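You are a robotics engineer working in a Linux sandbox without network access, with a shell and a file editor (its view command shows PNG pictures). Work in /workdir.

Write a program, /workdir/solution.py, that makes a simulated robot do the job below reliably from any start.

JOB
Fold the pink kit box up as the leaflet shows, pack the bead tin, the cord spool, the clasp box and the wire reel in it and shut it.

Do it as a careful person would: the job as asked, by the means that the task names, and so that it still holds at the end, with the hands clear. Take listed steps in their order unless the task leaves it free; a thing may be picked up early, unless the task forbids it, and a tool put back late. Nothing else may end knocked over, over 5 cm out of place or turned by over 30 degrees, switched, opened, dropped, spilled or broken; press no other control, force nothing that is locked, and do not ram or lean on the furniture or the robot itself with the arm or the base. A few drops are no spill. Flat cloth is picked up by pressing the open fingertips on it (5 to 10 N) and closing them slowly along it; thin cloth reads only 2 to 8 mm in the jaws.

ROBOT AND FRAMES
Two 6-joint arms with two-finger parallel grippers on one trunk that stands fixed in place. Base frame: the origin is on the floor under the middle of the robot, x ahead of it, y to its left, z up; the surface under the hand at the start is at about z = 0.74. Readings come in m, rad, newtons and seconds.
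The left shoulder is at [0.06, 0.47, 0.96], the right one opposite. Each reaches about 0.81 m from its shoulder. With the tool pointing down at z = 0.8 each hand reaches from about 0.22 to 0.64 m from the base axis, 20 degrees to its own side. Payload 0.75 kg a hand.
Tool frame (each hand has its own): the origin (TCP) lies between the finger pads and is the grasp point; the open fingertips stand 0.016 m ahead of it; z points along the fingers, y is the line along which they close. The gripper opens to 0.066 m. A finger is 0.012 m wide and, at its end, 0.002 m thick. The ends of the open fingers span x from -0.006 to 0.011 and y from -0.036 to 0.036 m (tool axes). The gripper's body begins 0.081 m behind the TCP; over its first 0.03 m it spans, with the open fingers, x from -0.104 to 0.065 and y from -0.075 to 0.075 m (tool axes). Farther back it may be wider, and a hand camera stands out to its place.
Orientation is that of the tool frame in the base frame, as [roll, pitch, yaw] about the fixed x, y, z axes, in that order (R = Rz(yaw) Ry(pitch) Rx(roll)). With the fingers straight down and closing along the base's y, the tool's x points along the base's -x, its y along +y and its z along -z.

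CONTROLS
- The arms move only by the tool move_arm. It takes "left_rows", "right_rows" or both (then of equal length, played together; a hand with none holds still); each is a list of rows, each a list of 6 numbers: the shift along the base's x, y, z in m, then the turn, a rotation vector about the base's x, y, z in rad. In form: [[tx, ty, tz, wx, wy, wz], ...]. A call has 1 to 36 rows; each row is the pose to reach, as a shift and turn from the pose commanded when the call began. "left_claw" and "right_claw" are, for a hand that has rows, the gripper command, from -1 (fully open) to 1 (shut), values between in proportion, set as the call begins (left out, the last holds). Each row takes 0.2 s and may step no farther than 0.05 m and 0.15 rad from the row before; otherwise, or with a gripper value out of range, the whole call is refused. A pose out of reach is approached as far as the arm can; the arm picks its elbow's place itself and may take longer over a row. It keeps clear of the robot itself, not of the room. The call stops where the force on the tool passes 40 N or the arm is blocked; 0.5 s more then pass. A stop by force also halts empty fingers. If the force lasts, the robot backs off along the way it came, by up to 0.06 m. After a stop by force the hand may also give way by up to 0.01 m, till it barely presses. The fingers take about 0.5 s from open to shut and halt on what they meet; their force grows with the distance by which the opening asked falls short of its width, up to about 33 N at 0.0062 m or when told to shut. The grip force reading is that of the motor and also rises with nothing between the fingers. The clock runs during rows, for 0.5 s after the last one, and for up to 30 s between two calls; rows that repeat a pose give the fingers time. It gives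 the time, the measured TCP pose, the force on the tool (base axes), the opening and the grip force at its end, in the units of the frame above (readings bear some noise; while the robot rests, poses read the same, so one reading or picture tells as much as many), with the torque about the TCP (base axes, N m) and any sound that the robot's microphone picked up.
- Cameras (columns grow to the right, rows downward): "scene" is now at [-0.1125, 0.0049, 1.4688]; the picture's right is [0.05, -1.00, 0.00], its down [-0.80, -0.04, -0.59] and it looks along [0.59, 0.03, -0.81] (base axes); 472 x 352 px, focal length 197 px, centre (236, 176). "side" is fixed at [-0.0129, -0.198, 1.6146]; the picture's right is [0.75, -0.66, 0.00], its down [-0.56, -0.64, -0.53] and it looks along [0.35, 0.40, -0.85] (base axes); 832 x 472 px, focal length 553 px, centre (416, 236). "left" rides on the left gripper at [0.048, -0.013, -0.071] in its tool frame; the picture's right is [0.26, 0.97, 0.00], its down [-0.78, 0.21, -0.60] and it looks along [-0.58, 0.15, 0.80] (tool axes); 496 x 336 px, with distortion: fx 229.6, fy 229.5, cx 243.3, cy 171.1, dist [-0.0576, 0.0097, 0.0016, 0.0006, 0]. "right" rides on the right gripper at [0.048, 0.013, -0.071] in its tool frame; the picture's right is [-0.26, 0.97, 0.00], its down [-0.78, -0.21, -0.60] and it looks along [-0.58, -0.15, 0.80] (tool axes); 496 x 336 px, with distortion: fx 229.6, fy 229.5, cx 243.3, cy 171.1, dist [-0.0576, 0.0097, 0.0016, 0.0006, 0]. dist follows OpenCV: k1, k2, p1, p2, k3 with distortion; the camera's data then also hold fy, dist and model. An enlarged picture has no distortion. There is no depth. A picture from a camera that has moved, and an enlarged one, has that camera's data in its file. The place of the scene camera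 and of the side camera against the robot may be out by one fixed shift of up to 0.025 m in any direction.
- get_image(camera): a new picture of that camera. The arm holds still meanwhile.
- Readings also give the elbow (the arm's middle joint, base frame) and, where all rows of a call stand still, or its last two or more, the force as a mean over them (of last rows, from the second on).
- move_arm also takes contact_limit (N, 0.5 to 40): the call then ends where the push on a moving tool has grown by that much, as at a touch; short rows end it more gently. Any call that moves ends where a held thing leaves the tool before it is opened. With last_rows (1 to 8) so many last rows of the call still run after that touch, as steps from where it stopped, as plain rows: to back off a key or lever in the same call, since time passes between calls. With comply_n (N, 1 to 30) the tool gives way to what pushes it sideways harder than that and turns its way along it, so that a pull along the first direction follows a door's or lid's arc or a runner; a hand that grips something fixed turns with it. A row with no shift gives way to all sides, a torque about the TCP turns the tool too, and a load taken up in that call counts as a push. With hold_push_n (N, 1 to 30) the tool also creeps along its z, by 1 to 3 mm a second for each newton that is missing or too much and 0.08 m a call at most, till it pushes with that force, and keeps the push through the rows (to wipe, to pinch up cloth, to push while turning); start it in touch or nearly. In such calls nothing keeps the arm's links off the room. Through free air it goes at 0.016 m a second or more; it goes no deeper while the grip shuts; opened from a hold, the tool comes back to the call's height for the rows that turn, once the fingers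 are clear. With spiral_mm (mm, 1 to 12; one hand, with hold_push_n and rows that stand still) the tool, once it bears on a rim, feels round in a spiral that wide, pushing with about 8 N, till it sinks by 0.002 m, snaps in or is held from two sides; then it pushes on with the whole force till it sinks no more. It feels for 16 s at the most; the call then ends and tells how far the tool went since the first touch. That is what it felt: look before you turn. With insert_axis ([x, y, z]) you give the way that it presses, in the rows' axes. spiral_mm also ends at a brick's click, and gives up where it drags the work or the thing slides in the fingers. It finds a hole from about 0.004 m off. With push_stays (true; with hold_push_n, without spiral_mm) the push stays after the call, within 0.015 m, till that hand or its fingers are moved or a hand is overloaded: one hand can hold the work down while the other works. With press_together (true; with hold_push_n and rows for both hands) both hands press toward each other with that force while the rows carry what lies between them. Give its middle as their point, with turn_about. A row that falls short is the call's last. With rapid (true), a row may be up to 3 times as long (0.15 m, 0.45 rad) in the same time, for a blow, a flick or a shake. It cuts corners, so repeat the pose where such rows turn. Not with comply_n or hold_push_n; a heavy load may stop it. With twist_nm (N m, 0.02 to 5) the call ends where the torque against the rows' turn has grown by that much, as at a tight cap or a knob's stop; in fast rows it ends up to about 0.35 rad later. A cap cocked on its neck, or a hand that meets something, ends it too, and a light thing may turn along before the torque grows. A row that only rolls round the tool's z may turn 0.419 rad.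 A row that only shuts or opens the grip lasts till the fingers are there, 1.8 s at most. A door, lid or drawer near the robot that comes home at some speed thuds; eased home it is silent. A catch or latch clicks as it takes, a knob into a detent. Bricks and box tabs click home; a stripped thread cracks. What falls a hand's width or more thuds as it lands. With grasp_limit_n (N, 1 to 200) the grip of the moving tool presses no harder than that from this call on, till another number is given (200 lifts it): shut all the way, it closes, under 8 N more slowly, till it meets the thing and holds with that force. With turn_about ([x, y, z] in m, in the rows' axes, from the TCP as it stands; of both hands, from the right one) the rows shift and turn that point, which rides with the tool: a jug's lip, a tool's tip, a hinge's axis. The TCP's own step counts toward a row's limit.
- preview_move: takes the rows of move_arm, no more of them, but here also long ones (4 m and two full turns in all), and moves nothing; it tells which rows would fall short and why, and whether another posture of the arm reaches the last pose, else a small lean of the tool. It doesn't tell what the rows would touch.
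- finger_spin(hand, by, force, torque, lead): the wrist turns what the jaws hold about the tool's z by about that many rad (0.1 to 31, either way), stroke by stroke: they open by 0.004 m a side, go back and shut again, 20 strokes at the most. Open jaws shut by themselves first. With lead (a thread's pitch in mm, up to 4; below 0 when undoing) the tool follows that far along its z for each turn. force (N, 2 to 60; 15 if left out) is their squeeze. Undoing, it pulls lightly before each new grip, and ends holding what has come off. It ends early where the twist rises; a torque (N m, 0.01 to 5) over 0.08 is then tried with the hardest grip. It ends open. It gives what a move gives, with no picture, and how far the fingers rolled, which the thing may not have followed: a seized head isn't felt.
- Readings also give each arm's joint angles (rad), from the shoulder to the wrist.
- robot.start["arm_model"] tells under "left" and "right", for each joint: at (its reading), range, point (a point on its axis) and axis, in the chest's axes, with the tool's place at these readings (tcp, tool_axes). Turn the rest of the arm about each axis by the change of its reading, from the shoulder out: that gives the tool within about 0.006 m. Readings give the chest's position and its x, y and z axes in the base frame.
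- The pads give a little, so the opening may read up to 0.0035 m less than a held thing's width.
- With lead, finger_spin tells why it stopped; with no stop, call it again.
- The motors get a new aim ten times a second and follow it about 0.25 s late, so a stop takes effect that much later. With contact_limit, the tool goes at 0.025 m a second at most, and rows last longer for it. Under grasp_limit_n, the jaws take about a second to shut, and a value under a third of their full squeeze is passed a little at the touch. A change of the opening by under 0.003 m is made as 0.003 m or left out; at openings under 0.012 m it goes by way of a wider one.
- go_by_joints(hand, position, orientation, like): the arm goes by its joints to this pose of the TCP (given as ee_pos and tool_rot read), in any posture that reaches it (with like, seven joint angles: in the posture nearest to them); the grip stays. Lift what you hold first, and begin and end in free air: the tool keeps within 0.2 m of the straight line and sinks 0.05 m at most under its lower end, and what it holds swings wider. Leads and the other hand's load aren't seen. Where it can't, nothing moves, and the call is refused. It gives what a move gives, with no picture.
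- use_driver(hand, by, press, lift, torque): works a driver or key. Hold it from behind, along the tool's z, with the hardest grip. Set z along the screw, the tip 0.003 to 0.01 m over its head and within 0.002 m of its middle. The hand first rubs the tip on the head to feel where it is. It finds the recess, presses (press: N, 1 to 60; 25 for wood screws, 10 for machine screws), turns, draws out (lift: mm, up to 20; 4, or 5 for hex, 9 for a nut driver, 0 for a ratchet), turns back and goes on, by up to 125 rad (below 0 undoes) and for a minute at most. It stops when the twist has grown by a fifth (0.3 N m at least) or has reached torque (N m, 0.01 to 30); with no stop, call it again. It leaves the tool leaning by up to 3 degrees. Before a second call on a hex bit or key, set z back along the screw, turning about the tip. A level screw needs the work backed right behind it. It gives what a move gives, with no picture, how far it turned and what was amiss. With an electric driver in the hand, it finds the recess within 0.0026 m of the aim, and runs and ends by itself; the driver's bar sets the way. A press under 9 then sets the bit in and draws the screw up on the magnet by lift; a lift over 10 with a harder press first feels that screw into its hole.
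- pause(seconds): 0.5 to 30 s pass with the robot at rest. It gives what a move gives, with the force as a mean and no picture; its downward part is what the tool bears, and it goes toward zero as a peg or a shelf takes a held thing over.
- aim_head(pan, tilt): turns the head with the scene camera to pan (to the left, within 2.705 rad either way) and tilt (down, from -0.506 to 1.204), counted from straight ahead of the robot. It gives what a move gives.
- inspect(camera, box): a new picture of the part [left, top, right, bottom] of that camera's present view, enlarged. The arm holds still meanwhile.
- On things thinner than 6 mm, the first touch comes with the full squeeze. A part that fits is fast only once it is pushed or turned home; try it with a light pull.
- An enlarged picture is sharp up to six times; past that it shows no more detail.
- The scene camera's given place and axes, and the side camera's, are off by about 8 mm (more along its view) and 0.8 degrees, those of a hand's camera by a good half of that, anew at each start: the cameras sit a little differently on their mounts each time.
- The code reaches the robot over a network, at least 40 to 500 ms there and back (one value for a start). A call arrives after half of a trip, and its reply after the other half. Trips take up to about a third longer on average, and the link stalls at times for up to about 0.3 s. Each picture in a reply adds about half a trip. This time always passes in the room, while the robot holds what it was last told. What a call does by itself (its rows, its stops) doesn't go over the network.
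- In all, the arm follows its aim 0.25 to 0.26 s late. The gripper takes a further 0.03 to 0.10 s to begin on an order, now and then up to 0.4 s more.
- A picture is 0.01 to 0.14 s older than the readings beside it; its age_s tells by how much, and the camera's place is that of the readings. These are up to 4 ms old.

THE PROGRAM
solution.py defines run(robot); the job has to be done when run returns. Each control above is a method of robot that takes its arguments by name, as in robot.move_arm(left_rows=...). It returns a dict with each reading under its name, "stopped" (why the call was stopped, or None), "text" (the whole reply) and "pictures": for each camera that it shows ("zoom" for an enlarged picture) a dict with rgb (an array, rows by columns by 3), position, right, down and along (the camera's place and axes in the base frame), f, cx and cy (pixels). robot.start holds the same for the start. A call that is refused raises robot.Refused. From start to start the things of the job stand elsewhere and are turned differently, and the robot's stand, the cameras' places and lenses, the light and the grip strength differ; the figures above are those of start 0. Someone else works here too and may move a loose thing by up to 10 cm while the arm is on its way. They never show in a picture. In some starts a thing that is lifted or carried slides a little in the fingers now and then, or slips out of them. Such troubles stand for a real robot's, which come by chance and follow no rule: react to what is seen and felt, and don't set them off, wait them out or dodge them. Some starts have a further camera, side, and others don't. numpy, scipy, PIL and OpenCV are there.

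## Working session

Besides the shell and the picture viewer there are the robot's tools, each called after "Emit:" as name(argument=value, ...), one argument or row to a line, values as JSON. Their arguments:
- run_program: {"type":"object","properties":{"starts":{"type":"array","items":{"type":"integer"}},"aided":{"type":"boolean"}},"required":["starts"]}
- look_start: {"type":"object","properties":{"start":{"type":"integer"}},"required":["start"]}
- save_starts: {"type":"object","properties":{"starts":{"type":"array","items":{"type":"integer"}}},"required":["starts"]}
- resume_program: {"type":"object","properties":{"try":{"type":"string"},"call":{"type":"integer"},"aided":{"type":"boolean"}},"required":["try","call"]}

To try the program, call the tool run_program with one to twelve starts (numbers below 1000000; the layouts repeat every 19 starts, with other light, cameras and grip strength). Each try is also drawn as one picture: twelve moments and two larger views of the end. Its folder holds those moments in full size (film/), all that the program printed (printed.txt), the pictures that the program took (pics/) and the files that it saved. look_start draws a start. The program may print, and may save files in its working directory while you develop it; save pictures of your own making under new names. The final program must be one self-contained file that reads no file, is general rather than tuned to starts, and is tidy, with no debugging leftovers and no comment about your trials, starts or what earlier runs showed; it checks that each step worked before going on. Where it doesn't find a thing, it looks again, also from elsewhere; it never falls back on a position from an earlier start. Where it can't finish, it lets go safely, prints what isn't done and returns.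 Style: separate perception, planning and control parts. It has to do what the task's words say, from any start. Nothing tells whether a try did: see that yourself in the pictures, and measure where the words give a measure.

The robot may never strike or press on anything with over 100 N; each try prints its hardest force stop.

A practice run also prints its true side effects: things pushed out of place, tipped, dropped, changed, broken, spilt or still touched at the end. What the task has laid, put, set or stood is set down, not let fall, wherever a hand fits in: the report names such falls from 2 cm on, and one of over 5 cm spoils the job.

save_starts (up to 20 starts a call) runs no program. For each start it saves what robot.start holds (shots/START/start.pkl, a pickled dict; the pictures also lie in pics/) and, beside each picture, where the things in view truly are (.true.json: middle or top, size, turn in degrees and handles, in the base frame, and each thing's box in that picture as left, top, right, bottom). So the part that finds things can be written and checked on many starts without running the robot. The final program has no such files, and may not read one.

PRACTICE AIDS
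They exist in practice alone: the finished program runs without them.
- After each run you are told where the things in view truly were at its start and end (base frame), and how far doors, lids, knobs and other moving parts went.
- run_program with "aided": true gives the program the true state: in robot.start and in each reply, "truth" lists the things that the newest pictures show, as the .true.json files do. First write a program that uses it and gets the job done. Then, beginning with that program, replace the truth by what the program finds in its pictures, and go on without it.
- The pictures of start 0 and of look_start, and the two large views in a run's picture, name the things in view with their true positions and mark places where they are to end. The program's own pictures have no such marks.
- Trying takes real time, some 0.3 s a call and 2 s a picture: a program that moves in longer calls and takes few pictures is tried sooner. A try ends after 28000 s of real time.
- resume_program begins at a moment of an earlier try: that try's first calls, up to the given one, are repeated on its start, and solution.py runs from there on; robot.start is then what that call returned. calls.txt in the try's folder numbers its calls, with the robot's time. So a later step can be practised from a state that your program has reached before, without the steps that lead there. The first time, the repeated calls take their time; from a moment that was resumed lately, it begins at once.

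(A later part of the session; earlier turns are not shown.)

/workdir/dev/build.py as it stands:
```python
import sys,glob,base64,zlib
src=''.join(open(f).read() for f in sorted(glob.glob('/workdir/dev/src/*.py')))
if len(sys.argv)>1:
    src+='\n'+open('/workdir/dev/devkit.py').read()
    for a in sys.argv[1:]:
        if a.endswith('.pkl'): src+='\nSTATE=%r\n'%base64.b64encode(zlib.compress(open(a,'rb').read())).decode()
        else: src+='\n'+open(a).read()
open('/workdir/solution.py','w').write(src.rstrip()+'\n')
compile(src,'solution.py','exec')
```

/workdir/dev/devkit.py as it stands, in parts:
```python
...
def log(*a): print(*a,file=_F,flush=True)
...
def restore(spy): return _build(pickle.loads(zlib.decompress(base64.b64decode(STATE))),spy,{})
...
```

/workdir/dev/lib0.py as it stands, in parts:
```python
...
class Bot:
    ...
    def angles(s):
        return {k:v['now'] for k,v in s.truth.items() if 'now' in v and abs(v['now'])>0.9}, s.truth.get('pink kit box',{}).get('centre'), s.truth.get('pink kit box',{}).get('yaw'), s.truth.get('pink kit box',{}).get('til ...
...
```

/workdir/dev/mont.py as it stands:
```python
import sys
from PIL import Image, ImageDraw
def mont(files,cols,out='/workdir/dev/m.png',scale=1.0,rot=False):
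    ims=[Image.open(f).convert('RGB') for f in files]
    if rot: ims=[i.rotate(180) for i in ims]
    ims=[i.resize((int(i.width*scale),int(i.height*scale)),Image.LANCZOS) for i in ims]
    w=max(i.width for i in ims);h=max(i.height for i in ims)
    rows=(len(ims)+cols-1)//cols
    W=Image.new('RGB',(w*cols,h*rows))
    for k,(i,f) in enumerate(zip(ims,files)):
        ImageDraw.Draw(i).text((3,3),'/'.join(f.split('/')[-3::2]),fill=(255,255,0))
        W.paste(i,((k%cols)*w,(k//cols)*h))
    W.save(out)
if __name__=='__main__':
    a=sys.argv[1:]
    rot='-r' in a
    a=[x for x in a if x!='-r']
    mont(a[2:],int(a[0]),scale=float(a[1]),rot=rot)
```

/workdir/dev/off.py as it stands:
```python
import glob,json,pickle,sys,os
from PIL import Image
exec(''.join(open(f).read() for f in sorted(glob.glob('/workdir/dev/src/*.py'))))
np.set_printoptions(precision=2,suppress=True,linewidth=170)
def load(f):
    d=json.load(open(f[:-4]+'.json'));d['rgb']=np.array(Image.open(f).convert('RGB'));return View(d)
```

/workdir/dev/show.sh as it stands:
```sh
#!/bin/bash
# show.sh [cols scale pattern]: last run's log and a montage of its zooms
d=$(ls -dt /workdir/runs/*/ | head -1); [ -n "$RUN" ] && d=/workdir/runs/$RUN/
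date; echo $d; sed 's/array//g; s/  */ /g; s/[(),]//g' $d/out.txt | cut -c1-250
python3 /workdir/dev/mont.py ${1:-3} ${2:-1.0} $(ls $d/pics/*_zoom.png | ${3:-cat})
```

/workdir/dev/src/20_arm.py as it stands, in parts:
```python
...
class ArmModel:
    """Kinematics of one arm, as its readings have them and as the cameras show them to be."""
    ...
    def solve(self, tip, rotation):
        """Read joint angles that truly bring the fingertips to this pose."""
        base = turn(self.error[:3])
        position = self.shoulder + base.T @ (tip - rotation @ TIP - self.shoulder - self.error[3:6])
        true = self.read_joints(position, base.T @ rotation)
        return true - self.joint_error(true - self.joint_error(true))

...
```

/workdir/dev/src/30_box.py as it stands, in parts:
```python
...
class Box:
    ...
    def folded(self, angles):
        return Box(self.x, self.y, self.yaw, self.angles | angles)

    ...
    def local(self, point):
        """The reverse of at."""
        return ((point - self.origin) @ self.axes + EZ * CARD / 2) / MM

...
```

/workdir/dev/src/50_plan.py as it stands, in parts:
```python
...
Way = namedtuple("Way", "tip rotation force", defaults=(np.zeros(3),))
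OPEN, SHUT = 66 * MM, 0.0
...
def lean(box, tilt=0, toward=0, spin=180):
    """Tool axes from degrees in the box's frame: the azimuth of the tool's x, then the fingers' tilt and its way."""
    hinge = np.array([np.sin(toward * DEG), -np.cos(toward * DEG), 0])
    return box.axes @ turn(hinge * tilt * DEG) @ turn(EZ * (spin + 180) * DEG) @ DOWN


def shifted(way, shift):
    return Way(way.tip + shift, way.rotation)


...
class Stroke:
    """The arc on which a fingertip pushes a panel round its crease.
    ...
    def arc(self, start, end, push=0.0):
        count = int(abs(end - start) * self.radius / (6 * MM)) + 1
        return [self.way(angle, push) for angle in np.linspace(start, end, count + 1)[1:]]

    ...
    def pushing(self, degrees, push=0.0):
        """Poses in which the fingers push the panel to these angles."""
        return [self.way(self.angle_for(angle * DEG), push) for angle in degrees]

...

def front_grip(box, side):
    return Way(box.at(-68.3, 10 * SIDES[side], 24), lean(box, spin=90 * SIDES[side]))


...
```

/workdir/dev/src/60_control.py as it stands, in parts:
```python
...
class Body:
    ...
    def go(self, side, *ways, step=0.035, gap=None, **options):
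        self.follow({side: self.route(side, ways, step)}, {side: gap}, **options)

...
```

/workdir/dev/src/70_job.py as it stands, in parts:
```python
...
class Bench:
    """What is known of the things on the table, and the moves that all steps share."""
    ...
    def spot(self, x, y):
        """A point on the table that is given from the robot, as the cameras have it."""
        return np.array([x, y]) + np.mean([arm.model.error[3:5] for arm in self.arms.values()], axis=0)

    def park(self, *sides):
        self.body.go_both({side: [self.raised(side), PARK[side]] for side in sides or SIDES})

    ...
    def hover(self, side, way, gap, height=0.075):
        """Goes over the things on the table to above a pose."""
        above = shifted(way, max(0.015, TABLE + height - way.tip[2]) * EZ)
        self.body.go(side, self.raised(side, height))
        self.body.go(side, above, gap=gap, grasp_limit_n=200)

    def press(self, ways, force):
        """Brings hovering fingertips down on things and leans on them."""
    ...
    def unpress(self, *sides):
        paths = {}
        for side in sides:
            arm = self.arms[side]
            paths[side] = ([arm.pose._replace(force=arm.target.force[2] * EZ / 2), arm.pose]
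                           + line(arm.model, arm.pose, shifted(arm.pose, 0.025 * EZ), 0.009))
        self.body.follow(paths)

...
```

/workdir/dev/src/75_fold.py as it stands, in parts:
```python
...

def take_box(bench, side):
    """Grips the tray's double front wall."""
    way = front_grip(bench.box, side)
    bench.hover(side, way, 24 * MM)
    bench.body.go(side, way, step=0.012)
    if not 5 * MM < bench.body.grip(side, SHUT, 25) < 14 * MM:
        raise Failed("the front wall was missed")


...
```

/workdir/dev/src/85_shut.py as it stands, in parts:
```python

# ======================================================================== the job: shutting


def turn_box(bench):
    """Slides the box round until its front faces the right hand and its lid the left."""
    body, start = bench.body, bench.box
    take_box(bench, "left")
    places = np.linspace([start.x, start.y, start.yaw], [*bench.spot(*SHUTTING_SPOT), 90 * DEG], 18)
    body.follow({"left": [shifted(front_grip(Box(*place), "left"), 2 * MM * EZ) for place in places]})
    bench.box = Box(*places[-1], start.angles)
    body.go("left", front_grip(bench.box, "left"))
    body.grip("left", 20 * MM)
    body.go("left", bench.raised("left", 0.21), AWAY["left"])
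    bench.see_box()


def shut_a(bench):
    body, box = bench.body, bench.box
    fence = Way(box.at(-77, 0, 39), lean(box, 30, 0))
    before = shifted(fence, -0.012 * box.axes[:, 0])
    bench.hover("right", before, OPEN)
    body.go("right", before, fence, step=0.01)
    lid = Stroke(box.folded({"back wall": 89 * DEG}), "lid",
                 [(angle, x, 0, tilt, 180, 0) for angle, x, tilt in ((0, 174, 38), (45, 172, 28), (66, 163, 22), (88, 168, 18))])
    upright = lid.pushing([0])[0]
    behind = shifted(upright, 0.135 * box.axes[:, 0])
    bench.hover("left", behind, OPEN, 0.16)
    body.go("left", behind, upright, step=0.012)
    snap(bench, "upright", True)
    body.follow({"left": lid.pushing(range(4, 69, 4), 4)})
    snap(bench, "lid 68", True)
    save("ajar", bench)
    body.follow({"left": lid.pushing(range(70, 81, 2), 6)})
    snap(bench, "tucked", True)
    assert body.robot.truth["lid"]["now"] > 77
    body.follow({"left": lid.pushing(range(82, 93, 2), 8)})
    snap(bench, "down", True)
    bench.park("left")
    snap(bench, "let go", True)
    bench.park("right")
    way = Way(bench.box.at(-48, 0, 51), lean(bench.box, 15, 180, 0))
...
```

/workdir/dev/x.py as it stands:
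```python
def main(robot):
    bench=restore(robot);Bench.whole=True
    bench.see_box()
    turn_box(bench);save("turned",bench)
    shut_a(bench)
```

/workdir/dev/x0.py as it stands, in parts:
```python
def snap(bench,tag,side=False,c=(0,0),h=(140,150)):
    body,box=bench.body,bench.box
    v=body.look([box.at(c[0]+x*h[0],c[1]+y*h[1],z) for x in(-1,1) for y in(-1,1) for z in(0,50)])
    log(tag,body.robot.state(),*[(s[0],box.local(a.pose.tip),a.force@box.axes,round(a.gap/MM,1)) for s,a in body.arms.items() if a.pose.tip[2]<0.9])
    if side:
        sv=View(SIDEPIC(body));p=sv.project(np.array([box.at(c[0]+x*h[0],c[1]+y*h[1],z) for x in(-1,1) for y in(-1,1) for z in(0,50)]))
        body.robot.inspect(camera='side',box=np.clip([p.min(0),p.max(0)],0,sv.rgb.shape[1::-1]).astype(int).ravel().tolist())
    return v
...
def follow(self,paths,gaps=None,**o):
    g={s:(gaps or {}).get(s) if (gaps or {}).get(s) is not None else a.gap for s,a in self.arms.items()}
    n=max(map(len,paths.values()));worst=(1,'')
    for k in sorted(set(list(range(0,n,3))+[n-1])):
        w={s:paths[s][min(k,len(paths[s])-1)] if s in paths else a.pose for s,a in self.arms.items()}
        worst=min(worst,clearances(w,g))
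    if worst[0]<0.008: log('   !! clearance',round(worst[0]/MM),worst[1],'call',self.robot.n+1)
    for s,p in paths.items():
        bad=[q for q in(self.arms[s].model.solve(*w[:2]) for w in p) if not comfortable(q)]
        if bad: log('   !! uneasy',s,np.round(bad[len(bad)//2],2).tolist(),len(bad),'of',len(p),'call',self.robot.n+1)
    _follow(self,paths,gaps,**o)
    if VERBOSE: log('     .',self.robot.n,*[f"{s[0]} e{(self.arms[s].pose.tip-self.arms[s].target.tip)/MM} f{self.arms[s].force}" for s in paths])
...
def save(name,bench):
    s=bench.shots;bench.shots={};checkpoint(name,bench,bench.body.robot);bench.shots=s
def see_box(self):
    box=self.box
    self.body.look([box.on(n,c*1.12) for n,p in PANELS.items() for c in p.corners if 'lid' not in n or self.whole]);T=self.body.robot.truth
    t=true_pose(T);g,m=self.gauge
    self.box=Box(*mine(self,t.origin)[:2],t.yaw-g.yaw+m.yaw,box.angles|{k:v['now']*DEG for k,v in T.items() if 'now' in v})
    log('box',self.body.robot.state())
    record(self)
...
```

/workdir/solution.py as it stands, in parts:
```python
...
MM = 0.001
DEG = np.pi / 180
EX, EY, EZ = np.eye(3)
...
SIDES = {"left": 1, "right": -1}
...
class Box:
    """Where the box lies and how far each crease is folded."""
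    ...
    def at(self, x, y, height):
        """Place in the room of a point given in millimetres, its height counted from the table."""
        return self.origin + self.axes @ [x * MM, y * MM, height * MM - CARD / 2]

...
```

Emit:
resume_program(
  try="047_start7",
  call=427,
  aided=true,
)

```text
start 7: the program ran to its end; ended at 854 s after 16 calls; force stops 1, the hardest at 59 N; side effects: kit board was pushed out of place; kit box flap is still touched; kit box front is still touched; picture: runs/051_start7/film.png
truly, at the start (base frame, m): pink kit box middle [0.348, 0.189, 0.741], turned -125.0 degrees; bead tin middle [0.381, -0.132, 0.759], turned -5.0 degrees; pink kit box inside top [0.349, 0.188, 0.743], turned -125.0 degrees; cord spool middle [0.302, -0.125, 0.759], turned -5.0 degrees; clasp box middle [0.294, -0.204, 0.759], turned -5.0 degrees; wire reel middle [0.374, -0.212, 0.758], turned -5.0 degrees; pink kit box right side middle [0.284, 0.099, 0.741], turned to 0.0 degrees (shut 90.0, open 0.0); pink kit box right back ear middle [0.361, 0.044, 0.741], turned to 0.0 degrees (shut 90.0, open 0.0); pink kit box back wall middle [0.425, 0.134, 0.741], turned to -0.0 degrees (shut 90.0, open 0.0); goods board middle [0.338, -0.168, 0.745], turned -5.0 degrees; pink kit box right front ear middle [0.204, 0.155, 0.741], turned to -0.0 degrees (shut 90.0, open 0.0); pink kit box front wall middle [0.27, 0.244, 0.741], turned to -0.0 degrees (shut 90.0, open 0.0); pink kit box right lid wing middle [0.443, -0.002, 0.741], turned to 0.0 degrees (shut 90.0, open 0.0); pink kit box wall top middle [0.248, 0.259, 0.741], turned to -0.0 degrees (shut 90.0, open 0.0); pink kit box lid middle [0.499, 0.081, 0.741], turned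 to 0.0 degrees (shut 90.0, open 0.0); pink kit box left side middle [0.411, 0.278, 0.741], turned to 0.0 degrees (shut 90.0, open 0.0)
truly, at the end (base frame, m): pink kit box middle [0.356, 0.02, 0.762], turned -1.0 degrees; bead tin middle [0.367, -0.331, 0.759], turned -5.0 degrees; pink kit box inside top [0.356, 0.022, 0.763], turned -1.0 degrees; cord spool middle [0.287, -0.324, 0.759], turned -5.0 degrees; clasp box middle [0.28, -0.404, 0.759], turned -5.0 degrees; wire reel middle [0.36, -0.41, 0.758], turned -5.0 degrees; pink kit box front wall middle [0.356, -0.042, 0.806], turned to 89.5 degrees (shut 90.0, open 0.0); pink kit box inner wall middle [0.356, -0.034, 0.805], turned to 98.7 degrees (shut 90.0, open 0.0); pink kit box lid flap middle [0.358, 0.193, 0.862], turned to 101.8 degrees (shut 90.0, open 0.0); pink kit box wall top middle [0.356, -0.031, 0.828], turned to 80.3 degrees (shut 90.0, open 0.0); pink kit box lid middle [0.358, 0.173, 0.8], turned to 51.3 degrees (shut 90.0, open 0.0); pink kit box left lid wing middle [0.276, 0.161, 0.813], turned to 90.1 degrees (shut 90.0, open 0.0); pink kit box right side middle [0.443, 0.026, 0.785], turned to 88.8 degrees (shut 90.0, open 0.0); pink kit box right lid wing middle [0.44, 0.159, 0.813], turned to 88.0 degrees (shut 90.0, open 0.0); pink kit box left side middle [0.269, 0.028, 0.785], turned to 88.8 degrees (shut 90.0, open 0.0); pink kit box right back ear middle [0.418, 0.091, 0.765], turned to 90.9 degrees (shut 90.0, open 0.0)
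truly, parts that move: pink kit box right side turns from 90 (shut) to 0 (open) degrees: 0 at the start, 0 to 88.8 on the way, 88.8 at the end; pink kit box right back ear turns from 90 (shut) to 0 (open) degrees: 0 at the start, 0 to 91.1 on the way, 90.9 at the end; pink kit box back wall turns from 90 (shut) to 0 (open) degrees: -0 at the start, -0 to 43.1 on the way, 41.7 at the end; pink kit box right front ear turns from 90 (shut) to 0 (open) degrees: -0 at the start, -0 to -0 on the way, -0 at the end; pink kit box front wall turns from 90 (shut) to 0 (open) degrees: -0 at the start, -0 to 89.6 on the way, 89.5 at the end; pink kit box right lid wing turns from 90 (shut) to 0 (open) degrees: 0 at the start, 0 to 88 on the way, 88 at the end; pink kit box wall top turns from 90 (shut) to 0 (open) degrees: -0 at the start, -0 to 80.8 on the way, 80.3 at the end; pink kit box lid turns from 90 (shut) to 0 (open) degrees: 0 at the start, 0 to 51.6 on the way, 51.3 at the end
EXC
```

```bash
cd /workdir; dev/show.sh 4 0.42 "tail -n 16"
```

```text
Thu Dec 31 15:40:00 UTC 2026
/workdir/runs/051_start7/
box [428 t0] fw=90 iw=99 lbe=85 llw=90 ls=89 rbe=91 rlw=88 rs=89 wt=80 [0.35 -0.025 0.741] 1.0 tilt 0
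 !! uneasy left [-1.08 1.03 0.2 0.03 1.92 -1.08] 2 of 20 call 436
box [437 t837] fw=90 iw=99 llw=90 ls=89 lf=94 rlw=88 rs=89 wt=80 [0.341 0.035 0.741] 91.0 tilt 0
CHECKPOINT turned call 437
 >> 443 stopped in row 11 left hand: the force on the tool passed its limit at 59 N the readings are from after the stop; the commanded pose is now the measured one
Traceback most recent call last:
 File "solution.py" line 1255 in run
 try: mainSpyrobot
 ~~~~^^^^^^^^^^^^
 File "solution.py" line 1354 in main
 shut_abench
 ~~~~~~^^^^^^^
 File "solution.py" line 1192 in shut_a
 body.go"left" behind upright step=0.012
 ~~~~~~~^^^^^^^^^^^^^^^^^^^^^^^^^^^^^^^^^^^^^
 File "solution.py" line 730 in go
 self.follow{side: self.routeside ways step} {side: gap} **options
 ~~~~~~~~~~~^^^^^^^^^^^^^^^^^^^^^^^^^^^^^^^^^^^^^^^^^^^^^^^^^^^^^^^^^^^^^^
 File "solution.py" line 1313 in follow
 _followselfpathsgaps**o
 ~~~~~~~^^^^^^^^^^^^^^^^^^^^^
 File "solution.py" line 699 in follow
 played = self.play{side: poses[:MOST_ROWS] for side poses in aims.items} options carrying
 File "solution.py" line 722 in play
 raise Failedf"a move was cut short: {why}"
<run_path>.Failed: a move was cut short: stopped in row 11 left hand: the force on the tool passed its limit at 59 N the readings are from after the stop; the commanded pose is now the measured one
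```

```bash
cd /workdir; ls runs/051_start7/film; python3 dev/mont.py 3 0.7 $(ls runs/051_start7/film/*.png | tail -n 5)
```

```text
00_814s.png
01_814s.png
02_814s.png
03_814s.png
04_814s.png
05_814s.png
06_854s.png
07_854s.png
08_854s.png
09_854s.png
10_854s.png
11_854s.png
```

View /workdir/dev/m.png

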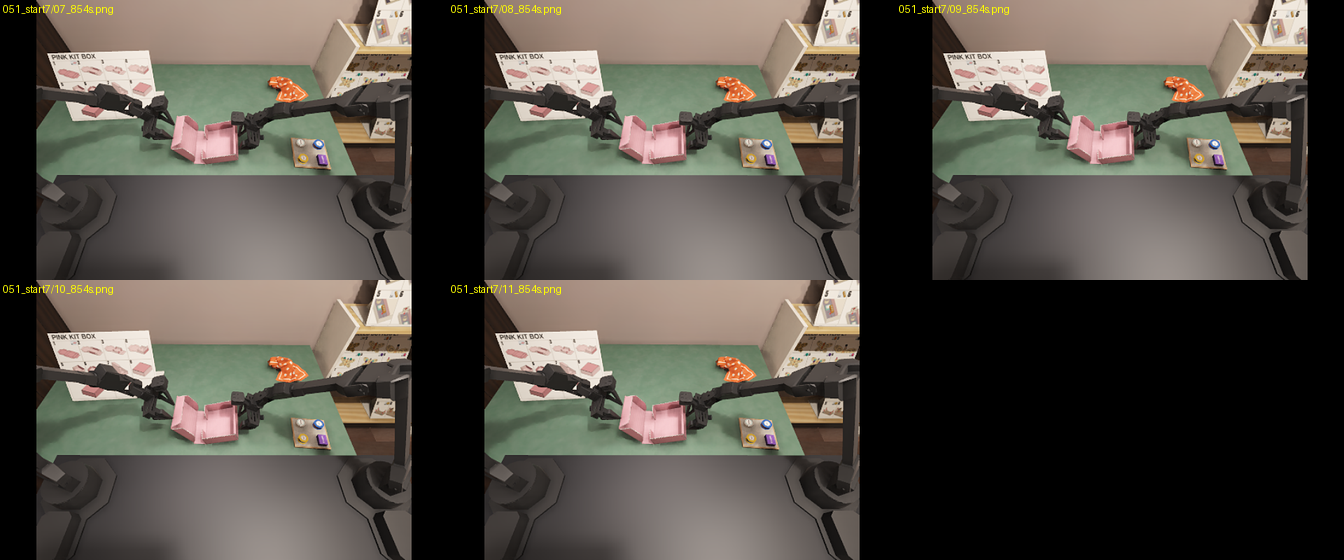

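```bash
cd /workdir; python3 - <<'E'
p='dev/src/85_shut.py';s=open(p).read()
a=s.index('    upright = lid.pushing');b=s.index('    snap(bench, "upright"')
s=s[:a]+'''    back = Stroke(box, "back wall", [(angle, x, 0, tilt, 180, 0) for angle, x, tilt in ((50, 225, 46), (65, 220, 42), (85, 174, 38))])
    rest = box.angles["back wall"] / DEG
    behind = back.pushing([rest - 5])[0]
    beyond = shifted(behind, 0.03 * box.axes[:, 0])
    bench.hover("left", beyond, OPEN, 0.16)
    body.go("left", beyond, behind, step=0.015)
    body.follow({"left": back.pushing(np.linspace(rest - 2, 70, 10), 1)})
    snap(bench, "back 70")
    body.follow({"left": back.pushing(np.linspace(72, 89, 10), 2)})
'''+s[b:]
s=s.replace(', True)',')')
open(p,'w').write(s)
open('dev/x.py','w').write('''def main(robot):
    bench=restore(robot);Bench.whole=True
    bench.see_box()
    shut_a(bench)
''')
p='dev/x0.py';s=open(p).read()
s=s.replace("for y in(-1,1) for z in(0,50)])\n    log(tag","for y in(-1,1) for z in(0,90)])\n    log(tag")
open(p,'w').write(s)
E
python3 dev/build.py dev/x0.py dev/x.py runs/051_start7/ck_turned.pkl
```

```text
(no output)
```

Emit:
resume_program(
  try="051_start7",
  call=437,
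  aided=true,
)

```text
start 7: the program ran to its end; ended at 855 s after 7 calls; force stops 1, the hardest at 50 N; side effects: kit board was pushed out of place; picture: runs/052_start7/film.png
truly, at the start (base frame, m): pink kit box middle [0.348, 0.189, 0.741], turned -125.0 degrees; bead tin middle [0.381, -0.132, 0.759], turned -5.0 degrees; pink kit box inside top [0.349, 0.188, 0.743], turned -125.0 degrees; cord spool middle [0.302, -0.125, 0.759], turned -5.0 degrees; clasp box middle [0.294, -0.204, 0.759], turned -5.0 degrees; wire reel middle [0.374, -0.212, 0.758], turned -5.0 degrees; pink kit box right side middle [0.284, 0.099, 0.741], turned to 0.0 degrees (shut 90.0, open 0.0); pink kit box right back ear middle [0.361, 0.044, 0.741], turned to 0.0 degrees (shut 90.0, open 0.0); pink kit box back wall middle [0.425, 0.134, 0.741], turned to -0.0 degrees (shut 90.0, open 0.0); goods board middle [0.338, -0.168, 0.745], turned -5.0 degrees; pink kit box right front ear middle [0.204, 0.155, 0.741], turned to -0.0 degrees (shut 90.0, open 0.0); pink kit box front wall middle [0.27, 0.244, 0.741], turned to -0.0 degrees (shut 90.0, open 0.0); pink kit box right lid wing middle [0.443, -0.002, 0.741], turned to 0.0 degrees (shut 90.0, open 0.0); pink kit box wall top middle [0.248, 0.259, 0.741], turned to -0.0 degrees (shut 90.0, open 0.0); pink kit box lid middle [0.499, 0.081, 0.741], turned to 0.0 degrees (shut 90.0, open 0.0); pink kit box left side middle [0.411, 0.278, 0.741], turned to 0.0 degrees (shut 90.0, open 0.0)
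truly, at the end (base frame, m): pink kit box middle [0.34, 0.039, 0.741], turned 0.0 degrees; bead tin middle [0.367, -0.331, 0.759], turned -5.0 degrees; pink kit box inside top [0.34, 0.04, 0.743], turned 0.0 degrees; cord spool middle [0.287, -0.324, 0.759], turned -5.0 degrees; clasp box middle [0.28, -0.404, 0.759], turned -5.0 degrees; wire reel middle [0.36, -0.41, 0.758], turned -5.0 degrees; pink kit box wall top middle [0.34, -0.03, 0.789], turned to 80.3 degrees (shut 90.0, open 0.0); pink kit box front wall middle [0.34, -0.033, 0.765], turned to 89.5 degrees (shut 90.0, open 0.0); pink kit box inner wall middle [0.34, -0.026, 0.767], turned to 98.7 degrees (shut 90.0, open 0.0); pink kit box lid middle [0.34, 0.195, 0.817], turned to 0.2 degrees (shut 90.0, open 0.0); pink kit box right side middle [0.427, 0.039, 0.765], turned to 88.8 degrees (shut 90.0, open 0.0); pink kit box left side middle [0.253, 0.039, 0.765], turned to 88.8 degrees (shut 90.0, open 0.0); pink kit box lid flap middle [0.341, 0.231, 0.875], turned to 93.6 degrees (shut 90.0, open 0.0); pink kit box left lid wing middle [0.258, 0.186, 0.832], turned to 90.1 degrees (shut 90.0, open 0.0); pink kit box right lid wing middle [0.423, 0.185, 0.832], turned to 88.0 degrees (shut 90.0, open 0.0); pink kit box back wall middle [0.34, 0.128, 0.757], turned to 41.7 degrees (shut 90.0, open 0.0)
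truly, parts that move: pink kit box right side turns from 90 (shut) to 0 (open) degrees: 0 at the start, 0 to 88.8 on the way, 88.8 at the end; pink kit box right back ear turns from 90 (shut) to 0 (open) degrees: 0 at the start, 0 to 91.1 on the way, 91 at the end; pink kit box back wall turns from 90 (shut) to 0 (open) degrees: -0 at the start, -0 to 43.1 on the way, 41.7 at the end; pink kit box right front ear turns from 90 (shut) to 0 (open) degrees: -0 at the start, -0 to -0 on the way, -0 at the end; pink kit box front wall turns from 90 (shut) to 0 (open) degrees: -0 at the start, -0 to 89.6 on the way, 89.5 at the end; pink kit box right lid wing turns from 90 (shut) to 0 (open) degrees: 0 at the start, 0 to 88 on the way, 88 at the end; pink kit box wall top turns from 90 (shut) to 0 (open) degrees: -0 at the start, -0 to 80.8 on the way, 80.3 at the end; pink kit box lid turns from 90 (shut) to 0 (open) degrees: 0 at the start, 0 to 0.5 on the way, 0.2 at the end
EXC
```

```bash
cd /workdir; dev/show.sh 4 0.6 "tail -n 8"
```

```text
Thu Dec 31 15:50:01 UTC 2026
/workdir/runs/052_start7/
box [438 t0] fw=90 iw=99 llw=90 ls=89 lf=94 rlw=88 rs=89 wt=80 [0.341 0.035 0.741] 91.0 tilt 0
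 !! clearance -54 left cube table call 444
 !! uneasy left [-0.16 0.8 2.26 -1.65 0.8 3.04] 5 of 17 call 444
 >> 444 stopped in row 13 left hand: the force on the tool passed its limit at 50 N the readings are from after the stop; the commanded pose is now the measured one
Traceback most recent call last:
 File "solution.py" line 1260 in run
 try: mainSpyrobot
 ~~~~^^^^^^^^^^^^
 File "solution.py" line 1358 in main
 shut_abench
 ~~~~~~^^^^^^^
 File "solution.py" line 1194 in shut_a
 body.go"left" beyond behind step=0.015
 ~~~~~~~^^^^^^^^^^^^^^^^^^^^^^^^^^^^^^^^^^^^
 File "solution.py" line 730 in go
 self.follow{side: self.routeside ways step} {side: gap} **options
 ~~~~~~~~~~~^^^^^^^^^^^^^^^^^^^^^^^^^^^^^^^^^^^^^^^^^^^^^^^^^^^^^^^^^^^^^^
 File "solution.py" line 1318 in follow
 _followselfpathsgaps**o
 ~~~~~~~^^^^^^^^^^^^^^^^^^^^^
 File "solution.py" line 699 in follow
 played = self.play{side: poses[:MOST_ROWS] for side poses in aims.items} options carrying
 File "solution.py" line 722 in play
 raise Failedf"a move was cut short: {why}"
<run_path>.Failed: a move was cut short: stopped in row 13 left hand: the force on the tool passed its limit at 50 N the readings are from after the stop; the commanded pose is now the measured one
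```

```bash
cd /workdir; python3 - <<'E'
p='dev/src/85_shut.py';s=open(p).read()
a=s.index('    back = Stroke(');b=s.index('    snap(bench, "upright"')
s=s[:a]+'''    back = Stroke(box, "back wall", [(angle, x, 0, tilt, 180, 0) for angle, x, tilt in ((45, 226, 46), (66, 222, 42), (88, 174, 38))])
    scoop = [shifted(way, 9 * MM * box.axes[:, 0]) for way in back.arc(box.angles["back wall"] - 2 * DEG, 88 * DEG)]
    beyond = shifted(scoop[0], 0.025 * box.axes[:, 0])
    bench.hover("left", beyond, OPEN, 0.16)
    body.go("left", beyond, scoop[0], step=0.015)
    body.follow({"left": scoop[:9]})
    snap(bench, "back 70")
    body.follow({"left": scoop[9:]})
'''+s[b:]
open(p,'w').write(s)
p='dev/x0.py';s=open(p).read()
s=s.replace("    for s,p in paths.items():\n        bad=","    assert worst[0]>-0.012,worst\n    for s,p in paths.items():\n        bad=")
open(p,'w').write(s)
E
python3 dev/build.py dev/x0.py dev/x.py runs/051_start7/ck_turned.pkl
```

```text
(no output)
```

Emit:
resume_program(
  try="051_start7",
  call=437,
  aided=true,
)

```text
start 7: the program ran to its end; ended at 870 s after 15 calls; force stops 0; side effects: kit board was pushed out of place; kit box front is still touched; kit box back is still touched; kit box lid is still touched; picture: runs/053_start7/film.png
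truly, at the start (base frame, m): pink kit box middle [0.348, 0.189, 0.741], turned -125.0 degrees; bead tin middle [0.381, -0.132, 0.759], turned -5.0 degrees; pink kit box inside top [0.349, 0.188, 0.743], turned -125.0 degrees; cord spool middle [0.302, -0.125, 0.759], turned -5.0 degrees; clasp box middle [0.294, -0.204, 0.759], turned -5.0 degrees; wire reel middle [0.374, -0.212, 0.758], turned -5.0 degrees; pink kit box right side middle [0.284, 0.099, 0.741], turned to 0.0 degrees (shut 90.0, open 0.0); pink kit box right back ear middle [0.361, 0.044, 0.741], turned to 0.0 degrees (shut 90.0, open 0.0); pink kit box back wall middle [0.425, 0.134, 0.741], turned to -0.0 degrees (shut 90.0, open 0.0); goods board middle [0.338, -0.168, 0.745], turned -5.0 degrees; pink kit box right front ear middle [0.204, 0.155, 0.741], turned to -0.0 degrees (shut 90.0, open 0.0); pink kit box front wall middle [0.27, 0.244, 0.741], turned to -0.0 degrees (shut 90.0, open 0.0); pink kit box right lid wing middle [0.443, -0.002, 0.741], turned to 0.0 degrees (shut 90.0, open 0.0); pink kit box wall top middle [0.248, 0.259, 0.741], turned to -0.0 degrees (shut 90.0, open 0.0); pink kit box lid middle [0.499, 0.081, 0.741], turned to 0.0 degrees (shut 90.0, open 0.0); pink kit box left side middle [0.411, 0.278, 0.741], turned to 0.0 degrees (shut 90.0, open 0.0)
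truly, at the end (base frame, m): pink kit box middle [0.345, 0.018, 0.741], turned 1.0 degrees; bead tin middle [0.367, -0.331, 0.759], turned -5.0 degrees; pink kit box inside top [0.345, 0.019, 0.743], turned 1.0 degrees; cord spool middle [0.287, -0.324, 0.759], turned -5.0 degrees; clasp box middle [0.28, -0.404, 0.759], turned -5.0 degrees; wire reel middle [0.36, -0.41, 0.758], turned -5.0 degrees; pink kit box wall top middle [0.346, -0.05, 0.789], turned to 80.3 degrees (shut 90.0, open 0.0); pink kit box front wall middle [0.346, -0.054, 0.765], turned to 90.6 degrees (shut 90.0, open 0.0); pink kit box inner wall middle [0.346, -0.047, 0.766], turned to 98.7 degrees (shut 90.0, open 0.0); pink kit box back wall middle [0.345, 0.089, 0.765], turned to 91.5 degrees (shut 90.0, open 0.0); pink kit box lid middle [0.345, 0.08, 0.855], turned to 5.2 degrees (shut 90.0, open 0.0); pink kit box right back ear middle [0.408, 0.074, 0.765], turned to 118.1 degrees (shut 90.0, open 0.0); pink kit box left back ear middle [0.281, 0.074, 0.765], turned to 116.1 degrees (shut 90.0, open 0.0); pink kit box right lid wing middle [0.427, 0.063, 0.856], turned to 87.9 degrees (shut 90.0, open 0.0); pink kit box right side middle [0.432, 0.018, 0.765], turned to 88.8 degrees (shut 90.0, open 0.0); pink kit box left lid wing middle [0.263, 0.061, 0.856], turned to 90.1 degrees (shut 90.0, open 0.0)
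truly, parts that move: pink kit box right side turns from 90 (shut) to 0 (open) degrees: 0 at the start, 0 to 88.8 on the way, 88.8 at the end; pink kit box right back ear turns from 90 (shut) to 0 (open) degrees: 0 at the start, 0 to 118.1 on the way, 118.1 at the end; pink kit box back wall turns from 90 (shut) to 0 (open) degrees: -0 at the start, -0 to 91.5 on the way, 91.5 at the end; pink kit box right front ear turns from 90 (shut) to 0 (open) degrees: -0 at the start, -0 to -0 on the way, -0 at the end; pink kit box front wall turns from 90 (shut) to 0 (open) degrees: -0 at the start, -0 to 90.6 on the way, 90.6 at the end; pink kit box right lid wing turns from 90 (shut) to 0 (open) degrees: 0 at the start, 0 to 88 on the way, 87.9 at the end; pink kit box wall top turns from 90 (shut) to 0 (open) degrees: -0 at the start, -0 to 80.3 on the way, 80.3 at the end; pink kit box lid turns from 90 (shut) to 0 (open) degrees: 0 at the start, 0 to 5.2 on the way, 5.2 at the end
EXC
```

```bash
cd /workdir; dev/show.sh 4 0.6 "tail -n 8"
```

```text
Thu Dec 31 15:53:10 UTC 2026
/workdir/runs/053_start7/
box [438 t0] fw=90 iw=99 llw=90 ls=89 lf=94 rlw=88 rs=89 wt=80 [0.341 0.035 0.741] 91.0 tilt 0
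back 70 [446 t857] bw=42 fw=90 iw=99 llw=90 ls=89 lf=94 rlw=88 rs=89 wt=80 [0.34 0.04 0.741] 90.0 tilt 0 'l' [216.1 0.6 75.1] [ 1.  0.4 -2.8] 65.9 'r' [-74.3 0.6 37.8] [-2.6 1.6 1.8] 65.6
upright [448 t862] bw=70 fw=90 iw=99 lbe=88 llw=90 l=1 rbe=91 rlw=88 rs=89 wt=80 [0.339 0.052 0.77] 90.0 tilt 23 'l' [ 86.1 -0.3 102.6] [3.9 4.2 2.2] 65.9 'r' [-74.1 0.6 37.7] [-2.9 0.5 1.5] 65.6
 !! clearance 2 right d405 left d405 call 449
lid 68 [450 t867] bw=92 fw=91 iw=99 lbe=116 llw=90 l=1 rbe=118 rlw=88 rs=89 wt=80 [0.344 0.021 0.746] 91.0 tilt 4 'l' [ 60.5 -15.2 55.4] [22.6 3.3 3.5] 65.9 'r' [-94.7 -13.9 29.4] [-15.7 -0.4 0.8] 65.3
CHECKPOINT ajar call 450
 !! clearance 6 left d405 right d405 call 451
tucked [452 t869] bw=92 fw=91 iw=99 lbe=116 llw=90 l=5 rbe=118 rlw=88 rs=89 wt=80 [0.345 0.018 0.741] 91.0 tilt 0 'l' [ 60.2 -16.8 46.5] [26.5 5.9 7.2] 65.9 'r' [-96.6 -15.  28.9] [-16.  -1.1 1.9] 65.3
Traceback most recent call last:
 File "solution.py" line 1259 in run
 try: mainSpyrobot
 ~~~~^^^^^^^^^^^^
 File "solution.py" line 1358 in main
 shut_abench
 ~~~~~~^^^^^^^
 File "solution.py" line 1203 in shut_a
 assert body.robot.truth["lid"]["now"] > 77
 ^^^^^^^^^^^^^^^^^^^^^^^^^^^^^^^^^^^
AssertionError
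```

```bash
cd /workdir
python3 - <<'E'
open('dev/src/85_shut.py','w').write('''

# ======================================================================== the job: shutting


def turn_box(bench):
    """Slides the box round by its front wall until that faces the right hand, which keeps hold."""
    body, start = bench.body, bench.box
    take_box(bench, "right", front_grip(start, 0, 90))
    places = np.linspace([start.x, start.y, start.yaw], [*bench.spot(*SHUTTING_SPOT), 90 * DEG], 18)
    body.follow({"right": [shifted(front_grip(Box(*place), 0, 90), 2 * MM * EZ) for place in places]})
    bench.box = Box(*places[-1], start.angles)
    hold = front_grip(bench.box, 0, 90)
    body.go("right", hold, hold._replace(force=-6 * EZ))
    bench.see_box()


def shoehorn(box, share):
    """Pose in which the outer finger stays on the front wall while the inner one turns into a ramp over it."""
    rotation = lean(box, 45 * share, 0, 90)
    return Way(box.at(-73, 0, 24 + 16 * min(1, 2.5 * share)) + rotation[:, 1] * HORN_GAP / 2, rotation)


HORN_GAP = 19 * MM


def shut_a(bench):
    body, box = bench.body, bench.box
    lid = Stroke(box.folded({"back wall": 89 * DEG}), "lid",
                 [(angle, x, 0, tilt, 180, 0) for angle, x, tilt in ((0, 188, 38), (45, 184, 30), (88, 184, 20))])
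    back = Stroke(box, "back wall", [(angle, x, 0, tilt, 180, 0) for angle, x, tilt in ((45, 226, 46), (66, 222, 42), (88, 188, 38))])
    scoop = [shifted(way, 9 * MM * box.axes[:, 0]) for way in back.arc(box.angles["back wall"] - 2 * DEG, 88 * DEG)]
    beyond = shifted(scoop[0], 0.025 * box.axes[:, 0])
    bench.hover("left", beyond, OPEN, 0.16)
    body.go("left", beyond, scoop[0], step=0.015)
    body.follow({"left": scoop + lid.pushing(range(0, 19, 3), 3)})
    snap(bench, "lid 18")
    body.go("right", shoehorn(box, 0), gap=HORN_GAP, grasp_limit_n=200)
    body.follow({"right": [shoehorn(box, share) for share in np.linspace(0.1, 1, 10)]})
    snap(bench, "horn")
    body.follow({"left": lid.pushing(range(22, 63, 4), 4)})
    snap(bench, "lid 62")
    save("ajar", bench)
    body.follow({"left": lid.pushing(range(64, 79, 2), 7)})
    snap(bench, "tucked")
    assert body.robot.truth["lid"]["now"] > 74
    body.go("right", shifted(bench.arms["right"].target, 0.02 * (0.3 * EZ - box.axes[:, 0])), step=0.007)
    bench.park("right")
    body.follow({"left": lid.pushing(range(80, 93, 2), 8)})
    snap(bench, "down")
    bench.park("left")
    snap(bench, "let go", True)
    way = Way(bench.box.at(-48, 0, 51), lean(bench.box, 15, 180, 0))
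    bench.hover("left", way, OPEN, 0.11)
    bench.press({"left": way}, 15)
    snap(bench, "pressed")
    bench.unpress("left")
    bench.park("left")
    bench.see_box()
''')
p='dev/src/50_plan.py';s=open(p).read()
s=s.replace('''def front_grip(box, side):
    return Way(box.at(-68.3, 10 * SIDES[side], 24), lean(box, spin=90 * SIDES[side]))''','''def front_grip(box, y, spin):
    return Way(box.at(-68.3, y, 24), lean(box, spin=spin))''')
open(p,'w').write(s)
p='dev/src/75_fold.py';s=open(p).read()
s=s.replace('''def take_box(bench, side):
    """Grips the tray's double front wall."""
    way = front_grip(bench.box, side)
''','''def take_box(bench, side, way):
    """Grips the tray's double front wall."""
''')
s=s.replace('''    take_box(bench, side)
    box = bench.box = Box(*bench.spot(*spot), 0.0, bench.box.angles)
    way = front_grip(box, side)
''','''    grip = 10 * SIDES[side], 90 * SIDES[side]
    take_box(bench, side, front_grip(bench.box, *grip))
    box = bench.box = Box(*bench.spot(*spot), 0.0, bench.box.angles)
    way = front_grip(box, *grip)
''')
open(p,'w').write(s)
open('dev/x.py','w').write('''def main(robot):
    bench=restore(robot);Bench.whole=True
    bench.box.angles["back wall"]=42*DEG
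    bench.see_box()
    turn_box(bench);save("turned",bench)
    shut_a(bench)
''')
E
python3 - <<'E'
exec(open('/workdir/dev/off.py').read())
M={s:ArmModel(s,[0.06,0.47*g,0.96]) for s,g in SIDES.items()}
print(M['right'].solve(*front_grip(Box(.35,-.03,0),0,90)[:2]))
box=Box(0.34,0.03,90*DEG)
for sh in(0,.5,1): w=shoehorn(box,sh);print(M['right'].solve(*w[:2]),box.local(w.tip))
E
python3 dev/build.py dev/x0.py dev/x.py runs/047_start7/ck_back.pkl
```

```text
[1.1  0.71 1.45 0.   0.98 2.67]
[1.   0.8  1.27 0.   1.07 1.  ] [-63.5  -0.   24. ]
[0.9  0.61 1.65 0.43 0.62 0.58] [-64.22  -0.    43.64]
[ 0.78  0.59  1.9   1.5   0.53 -0.53] [-66.28  -0.    46.72]
```

Emit:
resume_program(
  try="047_start7",
  call=427,
  aided=true,
)

```text
start 7: the program ran to its end; ended at 856 s after 20 calls; force stops 0; side effects: kit board was pushed out of place; kit box front is still touched; kit box roll is still touched; kit box inner is still touched; kit box lid is still touched; kit box flap is still touched; picture: runs/054_start7/film.png
truly, at the start (base frame, m): pink kit box middle [0.348, 0.189, 0.741], turned -125.0 degrees; bead tin middle [0.381, -0.132, 0.759], turned -5.0 degrees; pink kit box inside top [0.349, 0.188, 0.743], turned -125.0 degrees; cord spool middle [0.302, -0.125, 0.759], turned -5.0 degrees; clasp box middle [0.294, -0.204, 0.759], turned -5.0 degrees; wire reel middle [0.374, -0.212, 0.758], turned -5.0 degrees; pink kit box right side middle [0.284, 0.099, 0.741], turned to 0.0 degrees (shut 90.0, open 0.0); pink kit box right back ear middle [0.361, 0.044, 0.741], turned to 0.0 degrees (shut 90.0, open 0.0); pink kit box back wall middle [0.425, 0.134, 0.741], turned to -0.0 degrees (shut 90.0, open 0.0); goods board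 middle [0.338, -0.168, 0.745], turned -5.0 degrees; pink kit box right front ear middle [0.204, 0.155, 0.741], turned to -0.0 degrees (shut 90.0, open 0.0); pink kit box front wall middle [0.27, 0.244, 0.741], turned to -0.0 degrees (shut 90.0, open 0.0); pink kit box right lid wing middle [0.443, -0.002, 0.741], turned to 0.0 degrees (shut 90.0, open 0.0); pink kit box wall top middle [0.248, 0.259, 0.741], turned to -0.0 degrees (shut 90.0, open 0.0); pink kit box lid middle [0.499, 0.081, 0.741], turned to 0.0 degrees (shut 90.0, open 0.0); pink kit box left side middle [0.411, 0.278, 0.741], turned to 0.0 degrees (shut 90.0, open 0.0)
truly, at the end (base frame, m): pink kit box middle [0.366, 0.007, 0.742], turned 0.0 degrees; bead tin middle [0.367, -0.331, 0.759], turned -5.0 degrees; pink kit box inside top [0.366, 0.009, 0.744], turned 0.0 degrees; cord spool middle [0.287, -0.324, 0.759], turned -5.0 degrees; clasp box middle [0.28, -0.404, 0.759], turned -5.0 degrees; wire reel middle [0.36, -0.41, 0.758], turned -5.0 degrees; pink kit box wall top middle [0.366, -0.062, 0.789], turned to 80.1 degrees (shut 90.0, open 0.0); pink kit box front wall middle [0.366, -0.065, 0.765], turned to 89.5 degrees (shut 90.0, open 0.0); pink kit box inner wall middle [0.366, -0.058, 0.767], turned to 98.9 degrees (shut 90.0, open 0.0); pink kit box back wall middle [0.366, 0.078, 0.767], turned to 91.6 degrees (shut 90.0, open 0.0); pink kit box lid flap middle [0.366, -0.05, 0.826], turned to 97.9 degrees (shut 90.0, open 0.0); pink kit box lid middle [0.366, 0.016, 0.817], turned to 63.6 degrees (shut 90.0, open 0.0); pink kit box left back ear middle [0.303, 0.064, 0.767], turned to 115.3 degrees (shut 90.0, open 0.0); pink kit box right back ear middle [0.429, 0.063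, 0.767], turned to 115.9 degrees (shut 90.0, open 0.0); pink kit box left lid wing middle [0.284, 0.006, 0.802], turned to 90.1 degrees (shut 90.0, open 0.0); pink kit box left side middle [0.279, 0.007, 0.766], turned to 88.8 degrees (shut 90.0, open 0.0)
truly, parts that move: pink kit box right side turns from 90 (shut) to 0 (open) degrees: 0 at the start, 0 to 88.8 on the way, 88.8 at the end; pink kit box right back ear turns from 90 (shut) to 0 (open) degrees: 0 at the start, 0 to 115.9 on the way, 115.9 at the end; pink kit box back wall turns from 90 (shut) to 0 (open) degrees: -0 at the start, -0 to 91.6 on the way, 91.6 at the end; pink kit box right front ear turns from 90 (shut) to 0 (open) degrees: -0 at the start, -0 to -0 on the way, -0 at the end; pink kit box front wall turns from 90 (shut) to 0 (open) degrees: -0 at the start, -0 to 90 on the way, 89.5 at the end; pink kit box right lid wing turns from 90 (shut) to 0 (open) degrees: 0 at the start, 0 to 88 on the way, 88 at the end; pink kit box wall top turns from 90 (shut) to 0 (open) degrees: -0 at the start, -0 to 80.8 on the way, 80.1 at the end; pink kit box lid turns from 90 (shut) to 0 (open) degrees: 0 at the start, 0 to 63.6 on the way, 63.6 at the end
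EXC
```

```bash
cd /workdir; dev/show.sh 4 0.6 "tail -n 12"
```

```text
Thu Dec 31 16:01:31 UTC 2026
/workdir/runs/054_start7/
box [428 t0] fw=90 iw=99 lbe=85 llw=90 ls=89 rbe=91 rlw=88 rs=89 wt=80 [0.35 -0.025 0.741] 1.0 tilt 0
box [435 t830] bw=42 fw=90 iw=100 lbe=85 llw=90 ls=89 lf=94 rbe=91 rs=89 wt=81 [0.346 0.036 0.742] 90.0 tilt 0
CHECKPOINT turned call 435
lid 18 [440 t844] bw=91 fw=90 iw=100 llw=90 ls=89 l=16 lf=94 rlw=88 rs=89 wt=81 [0.346 0.035 0.742] 90.0 tilt 1 'l' [ 56.  1.9 114.8] [5.8 4.2 1.3] 65.9 'r' [-69.6 2.2 22.8] [-0.3 -1.1 9.5] 8.6
horn [443 t849] bw=90 fw=90 iw=99 lbe=90 llw=90 ls=89 l=6 rbe=91 rlw=88 wt=80 [0.343 0.035 0.779] 95.0 tilt 20 'l' [ 54.1 1.8 115.1] [4.6 3.2 1.6] 65.9 'r' [-70.4 -1.2 42.2] [-0.5 -0.9 0.5] 19.8
lid 62 [445 t852] bw=92 fw=90 iw=99 lbe=115 llw=90 l=54 lf=94 rbe=116 rlw=88 wt=80 [0.363 0.01 0.754] 94.0 tilt 9 'l' [29.8 -7.1 77.8] [17.8 6.3 8.3] 65.9 'r' [-93.8 -20.1 29.8] [-10.9 -3.2 0.6] 21.8
CHECKPOINT ajar call 445
tucked [447 t855] bw=92 fw=90 iw=99 lbe=115 llw=90 ls=89 l=64 lf=98 rbe=116 wt=80 [0.366 0.007 0.742] 90.0 tilt 1 'l' [ 31.7 -12.5 57. ] [21.6 6.4 10. ] 65.9 'r' [-94.4 -18.5 28.7] [-11.9 -1.7 1. ] 23.7
Traceback most recent call last:
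 File "solution.py" line 1265 in run
 try: mainSpyrobot
 ~~~~^^^^^^^^^^^^
 File "solution.py" line 1366 in main
 shut_abench
 ~~~~~~^^^^^^^
 File "solution.py" line 1208 in shut_a
 assert body.robot.truth["lid"]["now"] > 74
 ^^^^^^^^^^^^^^^^^^^^^^^^^^^^^^^^^^^
AssertionError
```

```bash
cd /workdir
python3 - <<'E'
p='dev/src/85_shut.py';s=open(p).read()
s=s.replace("front_grip(start, 0, 90)","front_grip(start, 0, 90, 32)").replace("front_grip(Box(*place), 0, 90)","front_grip(Box(*place), 0, 90, 32)").replace("front_grip(bench.box, 0, 90)","front_grip(bench.box, 0, 90, 32)")
s=s.replace("45 * share, 0, 90","52 * share, 0, 90").replace("24 + 16 * min(1, 2.5 * share)","32").replace("HORN_GAP = 19","HORN_GAP = 27")
a=s.index('    body.follow({"left": lid.pushing(range(22, 63');b=s.index('    snap(bench, "down")')
s=s[:a]+'''    body.follow({"left": lid.pushing(range(22, 59, 4), 3.5)})
    snap(bench, "lid 58")
    body.go("right", shifted(bench.arms["right"].target, 0.03 * (0.5 * EZ - box.axes[:, 0])), step=0.007)
    snap(bench, "free")
    save("ajar", bench)
    back = lambda ways, mm: [way._replace(tip=way.tip + m * MM * box.axes[:, 0], force=-5 * EZ) for way, m in zip(ways, mm)]
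    body.follow({"left": back(lid.pushing(range(60, 70, 2)), (2, 4, 6, 8, 10))})
    snap(bench, "lid 68", True)
    body.follow({"left": back(lid.pushing(range(70, 81, 2)), (11, 12, 13, 13, 13, 12))})
    snap(bench, "tucked", True)
    assert body.robot.truth["lid"]["now"] > 80
    bench.park("right")
    body.follow({"left": back(lid.pushing(range(82, 95, 2)), (10, 8, 6, 4, 2, 2, 2))})
'''+s[b:]
s=s.replace('''    body.go("right", shoehorn(box, 0), gap=HORN_GAP, grasp_limit_n=200)
''','''    body.go("right", front_grip(box, 0, 90, 32))
    body.go("right", shoehorn(box, 0), gap=HORN_GAP, grasp_limit_n=200)
''')
open(p,'w').write(s)
p='dev/src/50_plan.py';s=open(p).read()
s=s.replace('''def front_grip(box, y, spin):
    return Way(box.at(-68.3, y, 24)''','''def front_grip(box, y, spin, height=24):
    return Way(box.at(-68.3, y, height)''')
open(p,'w').write(s)
E
python3 dev/build.py dev/x0.py dev/x.py runs/047_start7/ck_back.pkl
```

```text
(no output)
```

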